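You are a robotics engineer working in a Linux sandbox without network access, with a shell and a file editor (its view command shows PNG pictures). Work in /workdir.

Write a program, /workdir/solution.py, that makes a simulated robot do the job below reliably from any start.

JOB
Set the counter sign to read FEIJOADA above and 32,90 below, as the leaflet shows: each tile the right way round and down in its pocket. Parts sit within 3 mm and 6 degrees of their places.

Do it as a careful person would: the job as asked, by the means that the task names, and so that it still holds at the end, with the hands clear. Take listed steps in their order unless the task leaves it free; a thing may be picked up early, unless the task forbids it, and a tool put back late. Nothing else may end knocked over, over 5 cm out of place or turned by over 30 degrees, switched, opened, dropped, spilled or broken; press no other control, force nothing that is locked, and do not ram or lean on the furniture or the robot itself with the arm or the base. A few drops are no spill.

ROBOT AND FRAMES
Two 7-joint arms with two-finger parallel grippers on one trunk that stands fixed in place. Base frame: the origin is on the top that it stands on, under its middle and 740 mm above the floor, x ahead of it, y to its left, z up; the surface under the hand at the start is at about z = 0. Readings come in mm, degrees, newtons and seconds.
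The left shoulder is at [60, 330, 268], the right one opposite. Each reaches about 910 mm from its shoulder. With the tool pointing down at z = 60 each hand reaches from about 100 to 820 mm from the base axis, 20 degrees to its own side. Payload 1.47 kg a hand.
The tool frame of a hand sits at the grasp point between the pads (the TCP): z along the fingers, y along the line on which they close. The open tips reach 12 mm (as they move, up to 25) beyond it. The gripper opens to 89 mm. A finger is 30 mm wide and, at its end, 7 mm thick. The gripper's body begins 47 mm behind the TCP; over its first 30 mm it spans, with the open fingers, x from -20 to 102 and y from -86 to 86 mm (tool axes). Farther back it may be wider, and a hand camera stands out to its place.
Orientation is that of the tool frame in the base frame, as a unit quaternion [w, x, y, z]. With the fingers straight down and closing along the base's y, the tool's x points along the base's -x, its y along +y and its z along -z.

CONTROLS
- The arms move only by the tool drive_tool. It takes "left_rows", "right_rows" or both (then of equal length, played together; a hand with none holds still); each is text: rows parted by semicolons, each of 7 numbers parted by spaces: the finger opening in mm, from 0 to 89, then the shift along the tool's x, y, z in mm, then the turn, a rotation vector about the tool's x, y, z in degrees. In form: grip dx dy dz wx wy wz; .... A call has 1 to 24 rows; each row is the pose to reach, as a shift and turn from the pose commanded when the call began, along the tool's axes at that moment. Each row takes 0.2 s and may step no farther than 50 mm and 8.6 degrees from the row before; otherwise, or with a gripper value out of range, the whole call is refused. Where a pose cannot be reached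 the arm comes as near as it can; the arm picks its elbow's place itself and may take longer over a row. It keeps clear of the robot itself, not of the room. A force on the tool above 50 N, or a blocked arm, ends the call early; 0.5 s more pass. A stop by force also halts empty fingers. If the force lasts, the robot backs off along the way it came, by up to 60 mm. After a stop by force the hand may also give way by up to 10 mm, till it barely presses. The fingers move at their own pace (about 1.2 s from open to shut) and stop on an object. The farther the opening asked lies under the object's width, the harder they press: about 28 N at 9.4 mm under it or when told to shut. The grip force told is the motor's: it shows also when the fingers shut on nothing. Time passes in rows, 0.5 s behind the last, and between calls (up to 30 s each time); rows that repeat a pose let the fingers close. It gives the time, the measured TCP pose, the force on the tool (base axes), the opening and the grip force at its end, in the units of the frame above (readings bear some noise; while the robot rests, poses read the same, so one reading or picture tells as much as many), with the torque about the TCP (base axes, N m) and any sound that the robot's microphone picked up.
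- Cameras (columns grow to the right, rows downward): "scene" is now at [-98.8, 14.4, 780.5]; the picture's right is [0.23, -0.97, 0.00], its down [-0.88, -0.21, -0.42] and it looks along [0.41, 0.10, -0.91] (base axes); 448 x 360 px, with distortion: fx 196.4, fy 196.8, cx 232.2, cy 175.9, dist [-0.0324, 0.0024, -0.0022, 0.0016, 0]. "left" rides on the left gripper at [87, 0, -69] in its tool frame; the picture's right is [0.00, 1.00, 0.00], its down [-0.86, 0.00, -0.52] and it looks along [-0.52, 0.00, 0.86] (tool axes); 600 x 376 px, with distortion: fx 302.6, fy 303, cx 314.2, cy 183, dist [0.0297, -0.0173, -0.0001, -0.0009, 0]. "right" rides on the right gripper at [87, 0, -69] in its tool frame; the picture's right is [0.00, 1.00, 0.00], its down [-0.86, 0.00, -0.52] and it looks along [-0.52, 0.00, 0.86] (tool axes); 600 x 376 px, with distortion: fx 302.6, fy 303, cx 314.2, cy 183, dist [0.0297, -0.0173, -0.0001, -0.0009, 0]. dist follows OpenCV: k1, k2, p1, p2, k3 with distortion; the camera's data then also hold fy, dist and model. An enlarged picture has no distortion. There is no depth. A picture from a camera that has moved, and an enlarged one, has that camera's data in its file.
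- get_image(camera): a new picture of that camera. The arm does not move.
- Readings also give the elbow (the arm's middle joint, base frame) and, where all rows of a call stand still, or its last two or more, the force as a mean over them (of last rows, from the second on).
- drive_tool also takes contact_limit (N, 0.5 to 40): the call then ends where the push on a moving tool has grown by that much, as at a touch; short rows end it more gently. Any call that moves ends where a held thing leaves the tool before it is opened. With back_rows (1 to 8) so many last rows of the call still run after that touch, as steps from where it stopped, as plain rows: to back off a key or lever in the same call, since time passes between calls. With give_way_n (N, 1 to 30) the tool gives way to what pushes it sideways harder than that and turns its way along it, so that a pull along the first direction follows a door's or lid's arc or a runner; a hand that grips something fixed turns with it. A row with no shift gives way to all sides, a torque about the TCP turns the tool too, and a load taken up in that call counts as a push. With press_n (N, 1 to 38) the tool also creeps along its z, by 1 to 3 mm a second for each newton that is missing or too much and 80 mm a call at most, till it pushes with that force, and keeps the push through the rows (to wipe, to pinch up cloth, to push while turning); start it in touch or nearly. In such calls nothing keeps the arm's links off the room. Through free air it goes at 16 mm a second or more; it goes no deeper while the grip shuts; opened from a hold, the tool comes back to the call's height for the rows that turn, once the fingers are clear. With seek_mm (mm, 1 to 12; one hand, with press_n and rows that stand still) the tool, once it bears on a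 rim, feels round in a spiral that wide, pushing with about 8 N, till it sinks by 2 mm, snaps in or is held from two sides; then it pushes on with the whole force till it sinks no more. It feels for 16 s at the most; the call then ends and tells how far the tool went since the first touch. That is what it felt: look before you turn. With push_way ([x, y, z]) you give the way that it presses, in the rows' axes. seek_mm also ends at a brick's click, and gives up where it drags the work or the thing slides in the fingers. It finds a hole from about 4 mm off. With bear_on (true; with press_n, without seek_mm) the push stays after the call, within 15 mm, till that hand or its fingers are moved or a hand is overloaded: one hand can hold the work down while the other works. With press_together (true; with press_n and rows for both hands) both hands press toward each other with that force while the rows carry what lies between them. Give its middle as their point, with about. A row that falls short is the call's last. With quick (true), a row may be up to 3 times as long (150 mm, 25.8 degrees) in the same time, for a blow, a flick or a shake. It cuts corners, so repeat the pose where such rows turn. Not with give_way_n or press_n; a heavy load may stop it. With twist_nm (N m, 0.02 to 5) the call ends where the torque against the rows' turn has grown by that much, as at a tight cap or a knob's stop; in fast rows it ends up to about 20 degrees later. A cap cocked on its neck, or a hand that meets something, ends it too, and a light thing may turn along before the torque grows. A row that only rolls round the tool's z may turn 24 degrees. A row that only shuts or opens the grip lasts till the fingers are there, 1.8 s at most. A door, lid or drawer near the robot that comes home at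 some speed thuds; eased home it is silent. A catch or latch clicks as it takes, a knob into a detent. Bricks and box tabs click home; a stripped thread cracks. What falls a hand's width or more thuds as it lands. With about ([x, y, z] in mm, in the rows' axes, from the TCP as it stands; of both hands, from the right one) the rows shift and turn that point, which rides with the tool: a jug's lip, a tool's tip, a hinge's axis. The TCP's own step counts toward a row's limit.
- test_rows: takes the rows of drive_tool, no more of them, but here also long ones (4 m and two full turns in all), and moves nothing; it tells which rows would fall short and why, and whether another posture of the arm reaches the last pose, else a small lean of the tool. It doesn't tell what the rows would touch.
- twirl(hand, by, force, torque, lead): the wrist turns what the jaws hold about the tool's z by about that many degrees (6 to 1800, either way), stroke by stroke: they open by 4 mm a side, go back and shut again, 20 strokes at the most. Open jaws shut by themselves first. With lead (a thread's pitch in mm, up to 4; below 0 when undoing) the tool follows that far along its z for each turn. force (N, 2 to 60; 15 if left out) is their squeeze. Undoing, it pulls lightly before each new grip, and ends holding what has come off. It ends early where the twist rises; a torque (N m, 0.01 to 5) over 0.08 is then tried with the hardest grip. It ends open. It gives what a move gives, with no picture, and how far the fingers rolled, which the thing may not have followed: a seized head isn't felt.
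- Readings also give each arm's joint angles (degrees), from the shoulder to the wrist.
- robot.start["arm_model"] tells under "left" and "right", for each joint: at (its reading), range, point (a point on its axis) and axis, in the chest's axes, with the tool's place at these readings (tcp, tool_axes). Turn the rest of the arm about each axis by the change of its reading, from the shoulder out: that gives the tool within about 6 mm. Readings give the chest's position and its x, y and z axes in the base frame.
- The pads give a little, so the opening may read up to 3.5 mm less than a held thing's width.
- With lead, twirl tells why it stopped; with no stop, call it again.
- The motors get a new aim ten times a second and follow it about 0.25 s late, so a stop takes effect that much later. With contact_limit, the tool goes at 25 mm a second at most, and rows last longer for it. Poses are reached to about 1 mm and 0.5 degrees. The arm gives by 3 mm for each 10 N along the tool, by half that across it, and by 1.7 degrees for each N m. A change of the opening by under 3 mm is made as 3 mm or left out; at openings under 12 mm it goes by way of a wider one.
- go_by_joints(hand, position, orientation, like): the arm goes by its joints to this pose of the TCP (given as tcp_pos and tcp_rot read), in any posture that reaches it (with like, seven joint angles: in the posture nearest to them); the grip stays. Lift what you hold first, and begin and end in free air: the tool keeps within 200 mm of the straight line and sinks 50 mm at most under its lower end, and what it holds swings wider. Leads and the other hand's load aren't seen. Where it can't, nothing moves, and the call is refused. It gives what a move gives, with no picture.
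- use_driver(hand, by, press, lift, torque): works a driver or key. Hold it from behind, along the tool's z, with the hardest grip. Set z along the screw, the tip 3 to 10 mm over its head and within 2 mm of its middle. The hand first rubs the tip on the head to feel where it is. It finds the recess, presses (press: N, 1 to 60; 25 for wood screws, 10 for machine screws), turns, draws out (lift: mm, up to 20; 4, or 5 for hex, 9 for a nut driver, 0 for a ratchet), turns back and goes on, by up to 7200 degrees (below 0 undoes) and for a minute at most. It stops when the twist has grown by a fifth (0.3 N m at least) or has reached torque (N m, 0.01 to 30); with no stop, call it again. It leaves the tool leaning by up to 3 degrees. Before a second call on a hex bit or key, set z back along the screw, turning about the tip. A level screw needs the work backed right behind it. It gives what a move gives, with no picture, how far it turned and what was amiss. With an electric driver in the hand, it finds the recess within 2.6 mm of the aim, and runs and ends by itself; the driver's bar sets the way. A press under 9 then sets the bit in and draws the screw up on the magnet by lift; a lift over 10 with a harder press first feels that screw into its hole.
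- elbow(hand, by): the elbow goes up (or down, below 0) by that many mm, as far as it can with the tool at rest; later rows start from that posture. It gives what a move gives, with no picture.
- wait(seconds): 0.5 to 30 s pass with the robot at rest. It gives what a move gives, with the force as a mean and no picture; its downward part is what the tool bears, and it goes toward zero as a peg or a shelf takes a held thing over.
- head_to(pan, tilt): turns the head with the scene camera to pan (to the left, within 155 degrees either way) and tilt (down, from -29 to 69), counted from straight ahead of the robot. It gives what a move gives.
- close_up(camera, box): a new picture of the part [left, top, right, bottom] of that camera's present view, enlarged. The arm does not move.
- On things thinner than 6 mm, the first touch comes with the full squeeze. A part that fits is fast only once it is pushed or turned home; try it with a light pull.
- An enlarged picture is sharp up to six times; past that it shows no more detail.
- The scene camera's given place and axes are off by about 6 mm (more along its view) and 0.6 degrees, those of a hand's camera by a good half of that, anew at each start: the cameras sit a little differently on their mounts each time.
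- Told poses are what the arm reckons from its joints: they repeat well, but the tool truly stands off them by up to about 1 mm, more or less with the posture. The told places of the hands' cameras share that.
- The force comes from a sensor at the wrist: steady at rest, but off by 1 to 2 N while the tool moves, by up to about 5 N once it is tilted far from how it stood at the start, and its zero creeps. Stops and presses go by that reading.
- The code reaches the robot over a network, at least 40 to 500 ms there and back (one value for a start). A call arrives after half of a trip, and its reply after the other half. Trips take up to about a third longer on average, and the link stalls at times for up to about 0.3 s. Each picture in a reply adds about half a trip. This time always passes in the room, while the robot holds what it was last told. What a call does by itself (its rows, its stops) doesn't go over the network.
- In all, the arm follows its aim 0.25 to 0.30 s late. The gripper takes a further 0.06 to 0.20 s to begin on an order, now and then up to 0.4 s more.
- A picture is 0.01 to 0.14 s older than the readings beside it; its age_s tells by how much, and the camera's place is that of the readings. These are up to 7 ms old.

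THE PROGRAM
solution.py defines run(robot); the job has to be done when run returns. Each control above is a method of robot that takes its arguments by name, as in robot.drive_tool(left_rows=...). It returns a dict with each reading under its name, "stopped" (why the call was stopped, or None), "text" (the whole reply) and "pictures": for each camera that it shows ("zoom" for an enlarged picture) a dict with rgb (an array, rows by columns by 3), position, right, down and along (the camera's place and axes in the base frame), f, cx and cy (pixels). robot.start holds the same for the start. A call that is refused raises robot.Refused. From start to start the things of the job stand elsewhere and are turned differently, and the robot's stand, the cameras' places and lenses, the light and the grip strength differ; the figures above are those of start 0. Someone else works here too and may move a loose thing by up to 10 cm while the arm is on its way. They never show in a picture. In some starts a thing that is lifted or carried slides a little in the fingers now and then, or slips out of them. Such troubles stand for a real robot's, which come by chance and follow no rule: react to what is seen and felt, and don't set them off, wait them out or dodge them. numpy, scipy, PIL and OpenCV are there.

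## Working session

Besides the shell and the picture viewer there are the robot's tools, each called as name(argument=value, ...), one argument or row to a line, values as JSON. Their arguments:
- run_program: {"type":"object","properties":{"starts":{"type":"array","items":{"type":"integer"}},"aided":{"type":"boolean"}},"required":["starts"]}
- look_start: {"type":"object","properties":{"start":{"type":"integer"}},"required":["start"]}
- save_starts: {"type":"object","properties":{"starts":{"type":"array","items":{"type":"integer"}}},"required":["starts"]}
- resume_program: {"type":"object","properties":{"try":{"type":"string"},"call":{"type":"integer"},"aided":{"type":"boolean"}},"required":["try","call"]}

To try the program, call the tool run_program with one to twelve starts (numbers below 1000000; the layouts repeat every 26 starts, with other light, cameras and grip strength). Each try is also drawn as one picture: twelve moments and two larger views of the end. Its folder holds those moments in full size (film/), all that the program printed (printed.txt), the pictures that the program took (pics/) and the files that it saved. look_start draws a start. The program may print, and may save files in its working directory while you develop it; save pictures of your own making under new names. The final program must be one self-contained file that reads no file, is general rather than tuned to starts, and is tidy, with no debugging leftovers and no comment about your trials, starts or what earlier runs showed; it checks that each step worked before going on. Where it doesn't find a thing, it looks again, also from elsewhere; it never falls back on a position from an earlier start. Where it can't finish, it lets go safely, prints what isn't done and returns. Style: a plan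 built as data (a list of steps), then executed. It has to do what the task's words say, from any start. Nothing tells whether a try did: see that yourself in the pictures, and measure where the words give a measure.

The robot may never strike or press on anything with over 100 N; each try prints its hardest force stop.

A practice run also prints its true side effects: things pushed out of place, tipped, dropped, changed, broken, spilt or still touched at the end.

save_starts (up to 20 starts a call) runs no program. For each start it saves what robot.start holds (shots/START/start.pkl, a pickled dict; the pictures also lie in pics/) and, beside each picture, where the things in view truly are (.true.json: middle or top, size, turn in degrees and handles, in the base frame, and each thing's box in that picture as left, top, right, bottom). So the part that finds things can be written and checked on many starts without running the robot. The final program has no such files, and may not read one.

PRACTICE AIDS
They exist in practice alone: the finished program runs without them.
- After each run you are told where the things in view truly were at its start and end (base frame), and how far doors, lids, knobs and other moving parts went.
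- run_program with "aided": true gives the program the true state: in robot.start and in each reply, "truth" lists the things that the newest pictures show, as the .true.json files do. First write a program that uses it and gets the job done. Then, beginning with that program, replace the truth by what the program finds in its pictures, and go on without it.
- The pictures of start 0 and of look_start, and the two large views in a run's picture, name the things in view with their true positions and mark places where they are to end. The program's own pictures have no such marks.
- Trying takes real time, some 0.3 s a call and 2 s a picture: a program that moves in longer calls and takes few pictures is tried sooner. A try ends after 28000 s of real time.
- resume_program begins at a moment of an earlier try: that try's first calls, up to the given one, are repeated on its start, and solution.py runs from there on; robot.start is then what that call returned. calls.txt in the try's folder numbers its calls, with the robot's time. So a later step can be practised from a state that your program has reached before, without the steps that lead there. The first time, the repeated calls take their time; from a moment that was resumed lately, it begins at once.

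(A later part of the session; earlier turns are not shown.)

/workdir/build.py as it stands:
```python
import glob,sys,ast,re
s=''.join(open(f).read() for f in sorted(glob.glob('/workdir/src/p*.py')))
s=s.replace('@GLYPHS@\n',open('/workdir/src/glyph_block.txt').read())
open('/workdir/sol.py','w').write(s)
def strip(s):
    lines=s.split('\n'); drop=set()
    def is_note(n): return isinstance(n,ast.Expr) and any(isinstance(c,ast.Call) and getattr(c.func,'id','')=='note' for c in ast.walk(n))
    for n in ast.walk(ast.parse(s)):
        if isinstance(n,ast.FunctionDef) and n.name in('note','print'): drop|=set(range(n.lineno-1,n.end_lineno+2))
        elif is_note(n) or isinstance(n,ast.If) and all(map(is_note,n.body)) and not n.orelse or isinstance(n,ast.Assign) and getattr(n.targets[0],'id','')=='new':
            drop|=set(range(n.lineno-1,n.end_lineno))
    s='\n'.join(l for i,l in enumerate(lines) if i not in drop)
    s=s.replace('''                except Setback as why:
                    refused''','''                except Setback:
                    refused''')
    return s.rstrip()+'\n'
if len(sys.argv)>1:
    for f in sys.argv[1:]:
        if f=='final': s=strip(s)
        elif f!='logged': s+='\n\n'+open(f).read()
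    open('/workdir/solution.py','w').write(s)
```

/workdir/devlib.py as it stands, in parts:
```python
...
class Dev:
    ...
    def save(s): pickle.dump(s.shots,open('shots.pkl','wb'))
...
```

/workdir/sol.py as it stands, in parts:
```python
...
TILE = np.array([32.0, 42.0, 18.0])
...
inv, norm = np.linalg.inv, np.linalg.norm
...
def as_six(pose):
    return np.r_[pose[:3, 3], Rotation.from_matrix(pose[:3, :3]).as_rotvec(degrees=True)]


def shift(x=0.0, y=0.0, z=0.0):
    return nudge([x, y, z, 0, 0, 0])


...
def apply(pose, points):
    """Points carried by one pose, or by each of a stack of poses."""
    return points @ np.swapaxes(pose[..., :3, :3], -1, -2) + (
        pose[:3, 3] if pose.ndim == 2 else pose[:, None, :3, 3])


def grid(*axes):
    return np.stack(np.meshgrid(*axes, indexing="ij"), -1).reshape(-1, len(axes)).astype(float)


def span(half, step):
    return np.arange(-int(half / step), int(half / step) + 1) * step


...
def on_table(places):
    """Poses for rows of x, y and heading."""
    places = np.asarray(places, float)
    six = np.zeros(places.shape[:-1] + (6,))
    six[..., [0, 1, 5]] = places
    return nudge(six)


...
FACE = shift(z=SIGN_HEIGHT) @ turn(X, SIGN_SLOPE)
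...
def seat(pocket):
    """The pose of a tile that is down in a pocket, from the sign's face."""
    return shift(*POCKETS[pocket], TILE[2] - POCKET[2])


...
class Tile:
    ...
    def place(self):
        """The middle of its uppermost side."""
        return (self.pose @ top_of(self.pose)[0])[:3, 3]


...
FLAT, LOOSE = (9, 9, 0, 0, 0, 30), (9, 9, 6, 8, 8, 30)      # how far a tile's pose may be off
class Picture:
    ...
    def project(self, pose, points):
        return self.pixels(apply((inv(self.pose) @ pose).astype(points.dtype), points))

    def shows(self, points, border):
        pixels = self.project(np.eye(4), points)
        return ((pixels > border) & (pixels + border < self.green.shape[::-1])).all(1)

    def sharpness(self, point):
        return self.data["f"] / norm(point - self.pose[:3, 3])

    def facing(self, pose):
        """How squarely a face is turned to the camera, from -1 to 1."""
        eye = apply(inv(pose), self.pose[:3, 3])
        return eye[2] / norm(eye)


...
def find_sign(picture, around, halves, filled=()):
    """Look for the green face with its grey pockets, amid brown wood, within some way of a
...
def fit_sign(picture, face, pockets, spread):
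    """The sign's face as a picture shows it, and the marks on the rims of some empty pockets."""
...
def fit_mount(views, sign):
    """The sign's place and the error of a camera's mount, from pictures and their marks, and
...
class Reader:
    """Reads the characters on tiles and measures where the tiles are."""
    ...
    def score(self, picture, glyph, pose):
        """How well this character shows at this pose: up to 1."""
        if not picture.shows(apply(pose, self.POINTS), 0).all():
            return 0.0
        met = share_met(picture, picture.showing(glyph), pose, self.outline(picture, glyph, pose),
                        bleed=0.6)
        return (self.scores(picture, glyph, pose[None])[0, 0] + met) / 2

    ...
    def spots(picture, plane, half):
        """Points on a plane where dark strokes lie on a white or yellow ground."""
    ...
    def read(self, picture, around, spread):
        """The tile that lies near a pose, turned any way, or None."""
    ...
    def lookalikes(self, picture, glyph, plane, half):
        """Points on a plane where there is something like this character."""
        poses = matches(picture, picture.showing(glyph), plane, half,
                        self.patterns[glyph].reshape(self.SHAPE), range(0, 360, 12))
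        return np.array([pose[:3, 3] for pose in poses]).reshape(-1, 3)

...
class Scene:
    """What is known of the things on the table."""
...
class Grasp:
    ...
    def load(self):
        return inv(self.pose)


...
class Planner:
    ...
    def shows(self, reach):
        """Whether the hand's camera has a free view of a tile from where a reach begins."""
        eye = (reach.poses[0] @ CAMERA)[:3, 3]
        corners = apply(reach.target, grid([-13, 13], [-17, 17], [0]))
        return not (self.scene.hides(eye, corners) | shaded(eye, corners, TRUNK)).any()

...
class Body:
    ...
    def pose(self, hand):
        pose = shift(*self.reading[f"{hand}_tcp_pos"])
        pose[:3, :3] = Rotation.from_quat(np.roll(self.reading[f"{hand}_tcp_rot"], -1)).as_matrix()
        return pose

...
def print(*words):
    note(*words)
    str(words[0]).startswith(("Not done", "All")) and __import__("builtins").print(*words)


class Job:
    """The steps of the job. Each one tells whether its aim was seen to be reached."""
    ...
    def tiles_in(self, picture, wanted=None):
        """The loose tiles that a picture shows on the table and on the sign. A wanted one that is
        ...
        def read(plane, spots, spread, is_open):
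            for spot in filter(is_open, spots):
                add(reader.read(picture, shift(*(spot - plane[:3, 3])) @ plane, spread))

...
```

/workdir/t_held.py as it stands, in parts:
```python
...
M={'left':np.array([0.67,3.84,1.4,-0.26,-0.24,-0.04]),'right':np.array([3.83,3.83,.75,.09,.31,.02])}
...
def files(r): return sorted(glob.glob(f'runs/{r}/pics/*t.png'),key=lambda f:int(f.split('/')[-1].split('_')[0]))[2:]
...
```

View /workdir/m042.png

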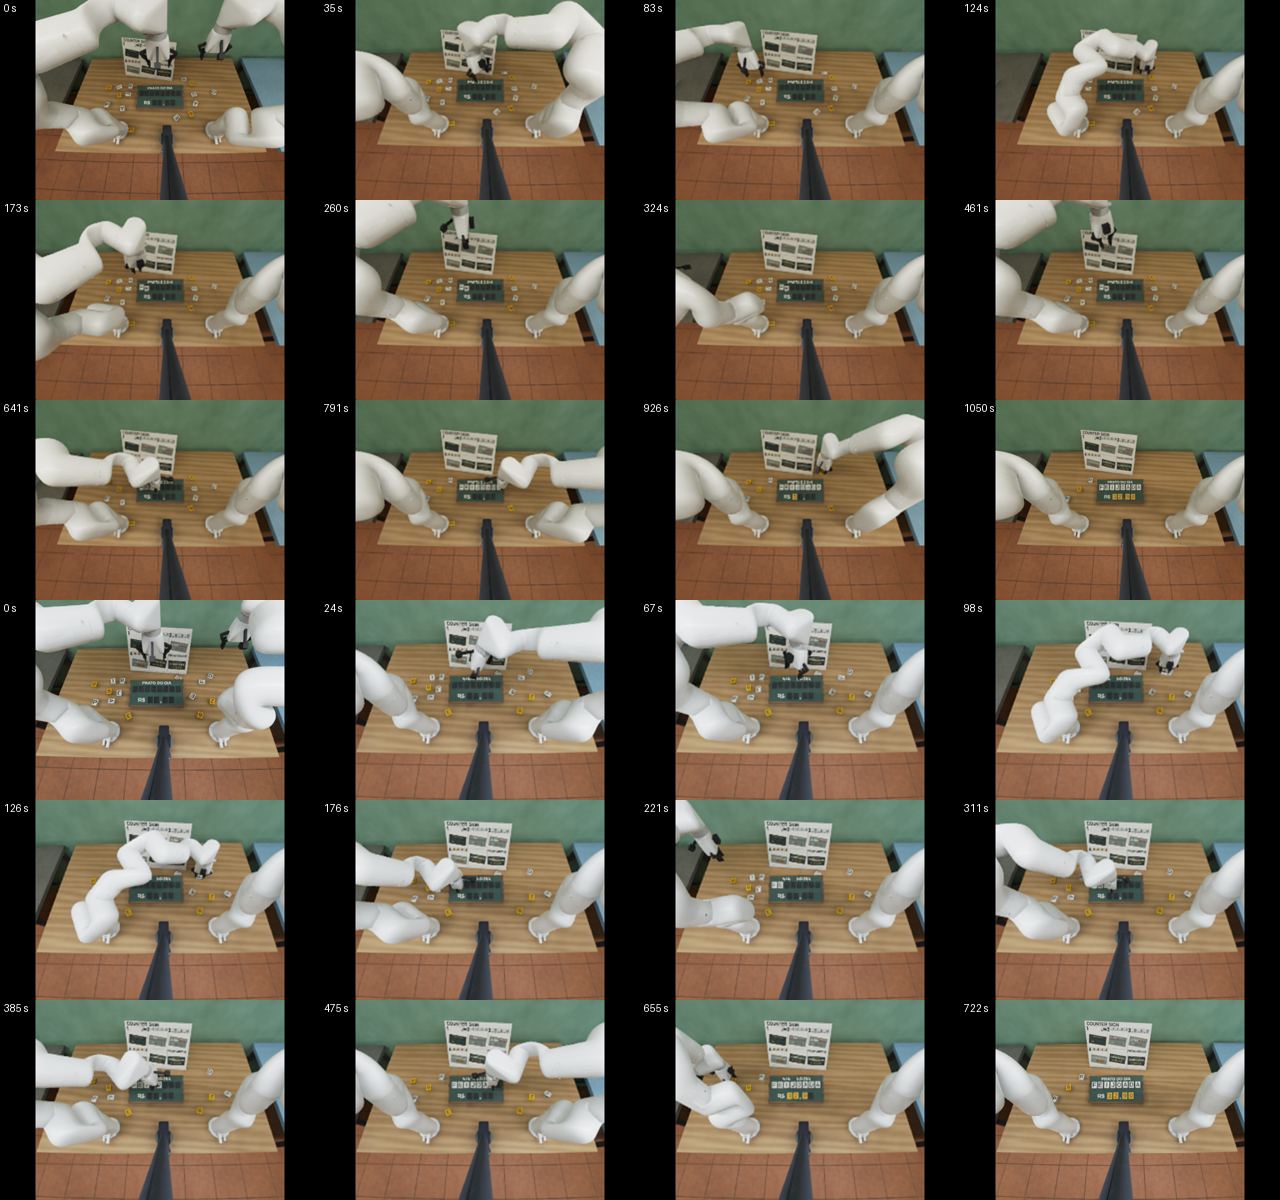

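```bash
cd /workdir && python3 - <<'E'
from t_held import *
from builtins import print
import sol,os
sol.note=lambda *a:None
r='042_start116'; F=files(r); place=(on_table([306,50,-90])@FACE@seat(1))
W=Image.new('RGB',(1500,500)); i=0; L=[]
for n,f in enumerate(F):
    if not 13<=n<=46: continue
    p=load(f,{})
    if p.shows(place[None,:3,3],25)[0] and p.sharpness(place[:3,3])>.8:
        L.append((n,f,p))
print([(n,os.path.basename(f),round(p.sharpness(place[:3,3]),2)) for n,f,p in L])
for n,f,p in L[:12]:
    u,v=p.project(np.eye(4),place[None,:3,3])[0]; h=60*p.sharpness(place[:3,3])
    W.paste(Image.open(f).convert('RGB').crop((int(u-h),int(v-h),int(u+h),int(v+h))).resize((250,250),Image.BICUBIC),(250*(i%6),250*(i//6))); i+=1
W.save('m116.png')
E
rm -f log.txt
```

```text
[(15, '123_left.png', np.float64(0.97)), (16, '127_left.png', np.float64(1.04)), (42, '277_right.png', np.float64(0.98)), (43, '284_right.png', np.float64(1.6)), (44, '290_right.png', np.float64(1.58)), (45, '298_right.png', np.float64(1.58)), (46, '306_right.png', np.float64(1.59))]
```

View /workdir/m116.png

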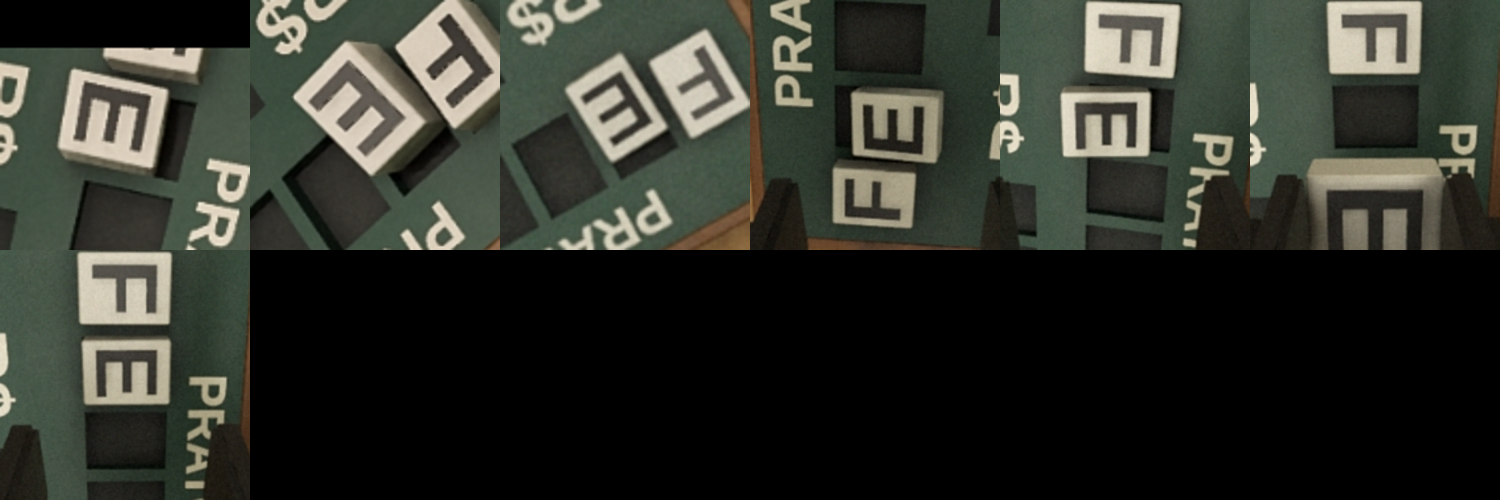

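```bash
cd /workdir && sed -n '/^class Scene/,$p' src/p3_body.py | sed -n '1,30p;44,62p'; python3 - <<'E'
from t_held import *
from builtins import print
import sol,os
sol.note=lambda *a:None
np.set_printoptions(precision=1)
r='042_start116'; F=files(r); face=on_table([306,50,-90])@FACE; place=face@seat(1); rd=Reader()
for n in range(13,19):
    p=load(F[n],{}); e=p.pose[:3,3]; d=p.pose[:3,2]
    t=rd.read(p,place@shift(0,-9,3),LOOSE)
    print(n,os.path.basename(F[n]),'eye',e,'aim',e+d*(18-e[2])/d[2],'px',p.project(np.eye(4),place[None,:3,3])[0],'facing',round(p.facing(place),2),t and (t.glyph,as_six(inv(place)@t.pose)))
    pl=face@shift(z=TILE[2]-3); print('    spots',[apply(inv(place),s).round()[:2].tolist() for s in rd.spots(p,pl,200) if norm(s-place[:3,3])<30],[apply(inv(place),s).round()[:2].tolist() for s in rd.lookalikes(p,'E',pl,200) if norm(s-place[:3,3])<30])
E
rm -f log.txt
```

```text
class Scene:
    """What is known of the things on the table."""

    def __init__(self):
        self.face = None            # the pose of the sign's face
        self.leaflet = None         # the pose of the leaflet's foot
        self.wall = 850.0           # how far ahead the wall begins
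        self.tiles = []             # the loose tiles
        self.seated = set()         # the pockets that are filled
        self.unseen = None          # points of the table that no picture has shown well
        self.slack = 0.0            # by how much the margins are cut, for a tile in a tight spot

    @property
    def sign(self):
        """The sign's place on the table: x, y and heading."""
        return place_of(self.face @ inv(FACE))

    def tiles_with(self, glyph):
        return [tile for tile in self.tiles if tile.glyph == glyph]

    @property
    def seats(self):
        """Where the face of the tile in each pocket lies."""
        return np.array([(self.face @ seat(k))[:3, 3] for k in range(len(POCKETS))])

    def is_vacant(self, point):
        """Whether a point is away from the tiles that are set."""
        return (norm(self.seats[list(self.seated)] - point, axis=1) > 15).all()

    def remove(self, tile):
    def fixtures(self):
        if self.face is None:
            return [Block(shift(600, 0, 140), (250, 900, 140), 0)]
        sign = self.face @ inv(FACE)
        return [Block(sign @ shift(z=36), (SIGN_HALF[0] + 4, SIGN_HALF[1] + 4, 38), 0, self.face),
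                Block(self.leaflet @ shift(z=132), (SHEET_WIDTH / 2, LEAFLET_DEPTH / 2, 134), 12,
                      self.leaflet @ SHEET)]

    def blocks(self, but=None):
        """All that a hand must keep clear of, but for one tile."""
        middle = shift(z=-TILE[2] / 2)
        loose = self.fixtures() + [Block(tile.pose @ middle, TILE / 2, 1.5)
                                   for tile in self.tiles if tile is not but]
        return ([Block(shift(z=-100), (2000, 2000, 100), 0),
                 Block(shift(self.wall + 100), (100, 2000, 2000), 35)]
                + [replace(block, margin=block.margin - self.slack) for block in loose]
                + [Block(self.face @ seat(k) @ middle, TILE / 2, 0.5) for k in self.seated])

    def clearance(self, balls, but=None):
13 106_left.png eye [213.6 -12.2 176.5] aim [142.8 -77.1  18. ] px [-10000. -10000.] facing 0.6 None
    spots [] []
14 119_left.png eye [249.3 180.8 454.1] aim [311.2 132.3  18. ] px [331.  188.9] facing 0.99 ('E', array([-1.2, -7.7,  1.2,  0.5, -0. ,  2.1]))
    spots [[-15.0, -1.0], [-14.0, -6.0]] [[-1.0, -8.0]]
15 123_left.png eye [348.7  67.7 366.4] aim [364.7   9.4  18. ] px [308.3  35.8] facing 0.91 ('E', array([ -2.6,  -7.1,   0.6, -13.7,  -1.3,   2.7]))
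    spots [[-12.0, -2.0], [-2.0, 20.0]] [[-1.0, -6.0]]
16 127_left.png eye [412.3 291.4 304.2] aim [451.  258.5  18. ] px [103.1 160.4] facing 0.71 ('E', array([  0.3,  -9.1,   3.4, -11.6,   0.6,   1.9]))
    spots [[-11.0, -4.0]] []
17 130_left.png eye [192.4 366.1 304.4] aim [241.9 379.8  18. ] px [ 11.8 215.2] facing 0.76 None
    spots [[-20.0, 4.0]] []
18 134_left.png eye [356.6 -50.9 366.5] aim [ 362.7 -110.5   18. ] px [ 295.8 -111. ] facing 0.78 None
    spots [] []
```

```bash
cd /workdir && cat > t_116.py <<'E'
from t_held import *
from builtins import print
import sol,os
sol.note=lambda *a:None
np.set_printoptions(precision=1)
r='042_start116'; F=files(r); rd=Reader(); M={}
sp=load(sorted(glob.glob(f'runs/{r}/pics/*scene.png'))[1],{}); s0,_=find_sign(sp,(320,0,-90),(220,520,45))
for h in('right','left'):
    views=[]
    for f in [f for f in F[:6] if h in f][:3]:
        p=load(f,{}); s,_=find_sign(p,s0,(120,120,45)); _,m=fit_sign(p,on_table(s)@FACE,range(12),(6,6,6,1,1,1)); views.append((p,m))
    sign,M[h],_=fit_mount(views,s)
job=Job.__new__(Job); job.scene=sc=Scene(); job.reader=rd; job.passed=[]; job.upset={'E','F'}
sc.face=on_table(sign)@FACE; sc.leaflet=on_table([607,143,-99]); sc.seated={0}; sc.wall=800
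place=sc.face@seat(1); _read=rd.read
def read(p,around,spread):
    t=_read(p,around,spread)
    if norm(around[:3,3]-place[:3,3])<32: print('     read at',as_six(inv(place)@around)[:3],t and (t.glyph,as_six(inv(place)@t.pose),round(rd.score(p,t.glyph,t.pose),2)))
    return t
rd.read=read
if __name__=='__main__':
  for n in (14,15,16,42):
    p=load(F[n],M); print(n,[(t.glyph,as_six(inv(place)@t.pose)) for t in job.tiles_in(p,'E') if norm(t.place-place[:3,3])<40])
E
python3 t_116.py; rm -f log.txt
```

```text
     read at [-12.5  -5.5   3. ] None
     read at [ 0.  0. -0.] None
     read at [ 1.  -9.4  3. ] ('E', array([  0.2, -10.2,  -0.7,   0.8,  -0.1,   2.4]), np.float64(0.99))
14 [('E', array([  0.2, -10.2,  -0.7,   0.8,  -0.1,   2.4]))]
     read at [-11.  -4.   3.] None
     read at [ 1.  18.5  3. ] None
     read at [ 0.  0. -0.] None
     read at [-0.8 -9.4  3. ] ('E', array([ -1.8, -10.7,  -1.7, -13.7,  -1.4,   3. ]), np.float64(0.99))
15 [('E', array([ -1.8, -10.7,  -1.7, -13.7,  -1.4,   3. ]))]
     read at [-15.5  -4.    3. ] None
     read at [-11.  -7.   3.] None
     read at [ 0.  0. -0.] None
16 []
     read at [-12.5 -11.5   3. ] None
     read at [-14.  -7.   3.] None
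     read at [ 0.  0. -0.] None
     read at [ -0.8 -11.2   3. ] ('E', array([ -0.5, -11.2,   0.4,   2.7,   2. ,   3. ]), np.float64(0.99))
42 [('E', array([ -0.5, -11.2,   0.4,   2.7,   2. ,   3. ]))]
```

```bash
cd /workdir && python3 build.py logged && awk '$2>140 && $2<200' runs/042_start116/calls.txt | tr '\n' ';' | sed 's/ s / /g'
```

```text
71 140.6 drive_tool;72 141.4 drive_tool;73 143.1 drive_tool;74 143.9 drive_tool;75 146.1 drive_tool;76 147.3 drive_tool;77 149.0 drive_tool;78 150.1 wait;79 150.2 get_image;80 152.7 go_by_joints;81 155.2 go_by_joints;82 155.3 test_rows;83 156.3 drive_tool;84 157.4 wait;85 157.5 get_image;86 160.2 drive_tool;87 162.0 drive_tool;88 163.4 drive_tool;89 165.1 drive_tool;90 167.5 go_by_joints;91 170.1 go_by_joints;92 172.9 go_by_joints;93 175.7 go_by_joints;94 176.9 drive_tool;95 178.0 wait;96 178.1 get_image;97 185.2 go_by_joints;98 186.3 wait;99 186.4 get_image;100 195.1 go_by_joints;101 196.2 wait;102 196.3 get_image;
```

run_program(
  starts=[116],
)

```text
start 116: the program ran to its end; ended at 615 s after 395 calls; force stops 0; side effects: none; picture: runs/043_start116/film.png
truly, at the start (base frame, mm): letter f tile middle [491.0, -152.0, 9.0], turned -1.0 degrees; letter e tile middle [150.0, -71.0, 9.0], turned 43.0 degrees; letter i tile middle [412.0, 394.0, 9.0], turned -149.0 degrees; letter j tile middle [342.0, 308.0, 9.0], turned -9.0 degrees; letter o tile middle [339.0, -218.0, 9.0], turned -166.0 degrees; letter a tile middle [220.0, 334.0, 9.0], turned 99.0 degrees; letter d tile middle [359.0, -383.0, 9.0], turned -112.0 degrees; letter a tile middle [259.0, -220.0, 9.0], turned 68.0 degrees; figure three tile middle [62.0, 245.0, 9.0], turned 1.0 degrees; figure two tile middle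 [442.0, -213.0, 9.0], turned -10.0 degrees; figure nine tile middle [176.0, -177.0, 9.0], turned -74.0 degrees; figure zero tile middle [406.0, 482.0, 9.0], turned 9.0 degrees; counter sign middle [306.0, 50.0, 36.0], turned -90.0 degrees; sign leaflet middle [607.0, 143.0, 133.0], turned -99.0 degrees
truly, at the end (base frame, mm): letter f tile middle [326.0, 190.0, 56.0], turned -90.0 degrees; letter e tile middle [326.0, 150.0, 57.0], turned -90.0 degrees; letter i tile middle [326.0, 109.0, 56.0], turned 90.0 degrees; letter j tile middle [327.0, 69.0, 57.0], turned -90.0 degrees; letter o tile middle [326.0, 30.0, 56.0], turned -90.0 degrees; letter a tile middle [327.0, -10.0, 57.0], turned -90.0 degrees; letter d tile middle [327.0, -50.0, 57.0], turned -90.0 degrees; letter a tile middle [326.0, -90.0, 57.0], turned -90.0 degrees; figure three tile middle [257.0, 90.0, 38.0], turned -90.0 degrees; figure two tile middle [257.0, 49.0, 38.0], turned -90.0 degrees; figure nine tile middle [257.0, -6.0, 38.0], turned -90.0 degrees; figure zero tile middle [257.0, -46.0, 38.0], turned -90.0 degrees
All tiles are set.
```

```bash
cd /workdir && cat > t_116b.py <<'E'
from t_116 import *
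import t_116
rd.read=t_116._read; job.upset=set()
rng=np.random.default_rng(0); face0=sc.face
for n in (14,15,16,42):
    out=[]
    for rep in range(12):
        sc.face=on_table(sign+rng.normal(0,[1,1,.15]))@FACE
        p=load(F[n],{h:M[h]+rng.normal(0,[.5,.5,.5,.05,.05,.05]) for h in M})
        out.append(''.join(t.glyph for t in job.tiles_in(p,'E') if norm(t.place-place[:3,3])<30) or '-')
    print(n,' '.join(out))
sc.face=face0
for n in range(6,14):
    p=load(F[n],M); print(n,os.path.basename(F[n]),[(t.glyph,t.place.round().tolist(),round(t.sharpness,2)) for t in job.tiles_in(p) if norm(t.place-place[:3,3])<70])
E
python3 t_116b.py; rm -f log.txt; grep -n "class Tile" -B1 -A10 src/p3_body.py; grep -n "def forget_view" -A8 src/p3_body.py
```

```text
14 E E E E E E E E E E E E
15 E E F E E E E E E E E E
16 - - - - - - E - - - - -
42 E E E E E E E F E E E E
6 049_left.png []
7 056_left.png []
8 062_left.png []
9 067_left.png []
10 073_left.png []
11 084_left.png []
12 099_left.png []
13 106_left.png []
246:    def forget_view(self):
247-        """Count the whole table as unseen."""
248-        xs, ys = np.arange(-60, self.wall - 20, 30), self.face[1, 3] + span(660, 30)
249-        points = grid(xs, ys, [TILE[2]])
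250-        sign, leaflet = (block.distance(points) + block.margin for block in self.fixtures())
251-        points[sign < 0, 2] = 80
252-        self.unseen = points[(leaflet > 10) & (room_between(np.c_[points, 0 * sign][:, None],
253-                                                            TRUNK) > 10)]
254-
```

```bash
cd /workdir && cat > t_116c.py <<'E'
from t_116 import *
import t_116
R=t_116._read; rng=np.random.default_rng(0)
from collections import Counter
for n in (14,15,16,42):
    p=load(F[n],M); C=Counter(); ex=None
    for x,y in grid(span(15,3),span(15,3)):
        a=place@shift(x,y-10,3); t=R(p,a,LOOSE)
        if t:
            t2=R(p,shift(*(t.place-a[:3,3]))@a,LOOSE)
            C[t.glyph+'>'+(t2.glyph if t2 else '-')]+=1
            if t.glyph!='E': ex=(x,y,as_six(inv(place)@t.pose),round(rd.score(p,t.glyph,t.pose),2))
    print(n,dict(C),ex)
E
python3 t_116c.py; rm -f log.txt
```

```text
14 {'E>E': 31} None
15 {'E>E': 34} None
16 {'F>E': 2, 'E>E': 30} (np.float64(-9.0), np.float64(3.0), array([  6.4, -16.9,  -7.3,  -3.2,  -6.4,   7.1]), np.float64(0.89))
42 {'E>E': 30} None
```

```bash
cd /workdir && cat > t_116d.py <<'E'
from t_116 import *
import t_116,time
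rd.read=t_116._read
sc.seated=set(); job.upset=set()
for n in range(0,11):
    p=load(F[n],M); print(n,[(t.glyph,t.place.round().tolist(),round(t.sharpness,2)) for t in job.tiles_in(p,'F' if n>5 else None) if t.place[2]>21],end='; ')
print(); sc.seated={0}; job.upset={'E','F'}
T=[l.split()[:2] for l in open(f'runs/{r}/calls.txt') if 'get_image' in l][1:]
for n in (13,14,15,16,17,18,41,42,43):
    p=load(F[n],M); t0=time.process_time(); f=job.tiles_in(p,'E')
    print(n,T[n],os.path.basename(F[n]),round(time.process_time()-t0,1),[(t.glyph,*t.place.round().tolist(),round(t.pose[2,2],1)) for t in f if t.glyph in 'EF' or t.place[2]>21])
E
OMP_NUM_THREADS=1 python3 t_116d.py; rm -f log.txt; cmp runs/042_start116/solution.py final_v9.py && echo same
```

```text
0 []; 1 []; 2 []; 3 []; 4 []; 5 []; 6 []; 7 []; 8 []; 9 []; 10 []; 
13 ['85', '157.5'] 106_left.png 0.2 [('E', 151.0, -72.0, 18.0, np.float64(1.0))]
14 ['96', '178.1'] 119_left.png 1.7 [('E', 316.0, 149.0, 62.0, np.float64(1.0))]
15 ['99', '186.4'] 123_left.png 2.0 [('E', 316.0, 152.0, 61.0, np.float64(1.0))]
16 ['102', '196.3'] 127_left.png 5.4 []
17 ['105', '205.3'] 130_left.png 2.5 []
18 ['108', '212.1'] 134_left.png 5.2 []
41 ['229', '506.5'] 273_right.png 0.4 []
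42 ['233', '513.0'] 277_right.png 1.9 [('E', 315.0, 150.0, 63.0, np.float64(1.0))]
43 ['239', '525.4'] 284_right.png 0.7 [('E', 316.0, 151.0, 65.0, np.float64(1.0))]
same
```

```bash
cd /workdir && cp final_v9.py solution.py && md5sum solution.py final_v9.py && wc -l solution.py && python3 -c "import ast;ast.parse(open('solution.py').read())" && grep -n "open(\|pickle\|np.load\|imwrite\|truth" solution.py | head; ls
```

```text
b680b772b6ba89890b274cf290393a0d  solution.py
b680b772b6ba89890b274cf290393a0d  final_v9.py
1903 solution.py
611:                if picture.sharpness(pose[:3, 3]) > 0.6 and is_open(pose[:3, 3]):
1415:        def in_the_open(point):
build.py
cock.pkl
cock3.pkl
dev1.py
dev2.py
dev3.py
dev4.py
dev5.py
dev6.py
dev7.py
dev8.py
dev9.py
devlib.py
e1.py
e10.py
e11.py
e12.py
e13.py
e14.py
e15.py
e2.py
e3.py
e4.py
e5.py
e6.py
e7.py
e8.py
e9.py
ed.py
final_v8.py
final_v9.py
glyphs.pkl
glyphs.py
kin.py
layouts.pkl
m042.png
m113a.png
m113b.png
m113c.png
m116.png
main.py
meas1.py
meas2.py
meas3.py
meas4.py
mkdata.py
mont.py
mont113.py
obl.pkl
pics
runs
shots
showlog.py
sol.py
sol_old.py
solution.py
src
src_v1
src_v2
src_v3
src_v4
src_v5
src_v6
src_v7
src_v8
src_v9
start0
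summ.sh
t_113.py
t_113b.py
t_116.py
t_116b.py
t_116c.py
t_116d.py
t_53.py
t_bias.py
t_blank.py
t_blank2.py
t_case.py
t_cmp.py
t_cock.py
t_cock2.py
t_cock3.py
t_cock4.py
t_col.py
t_col2.py
t_det.py
t_dr.py
t_fail.py
t_h2.py
t_h3.py
t_h4.py
t_held.py
t_i.py
t_lean0.py
t_lean1.py
t_lib.py
t_light.py
t_low.py
t_m.py
t_miss.py
t_obl.py
t_order.py
t_ph.py
t_plan.py
t_rim.py
t_roll.py
t_sc.py
t_sc2.py
t_sc3.py
t_sc4.py
t_sc5.py
t_sc6.py
t_seat.py
t_sign.py
t_sign2.py
t_sign3.py
t_sim.py
t_start.py
t_start2.py
t_tum.py
t_tum2.py
t_tum3.py
t_vis.py
t_w.py
t_way.py
t_x.py
t_y.py
view
```

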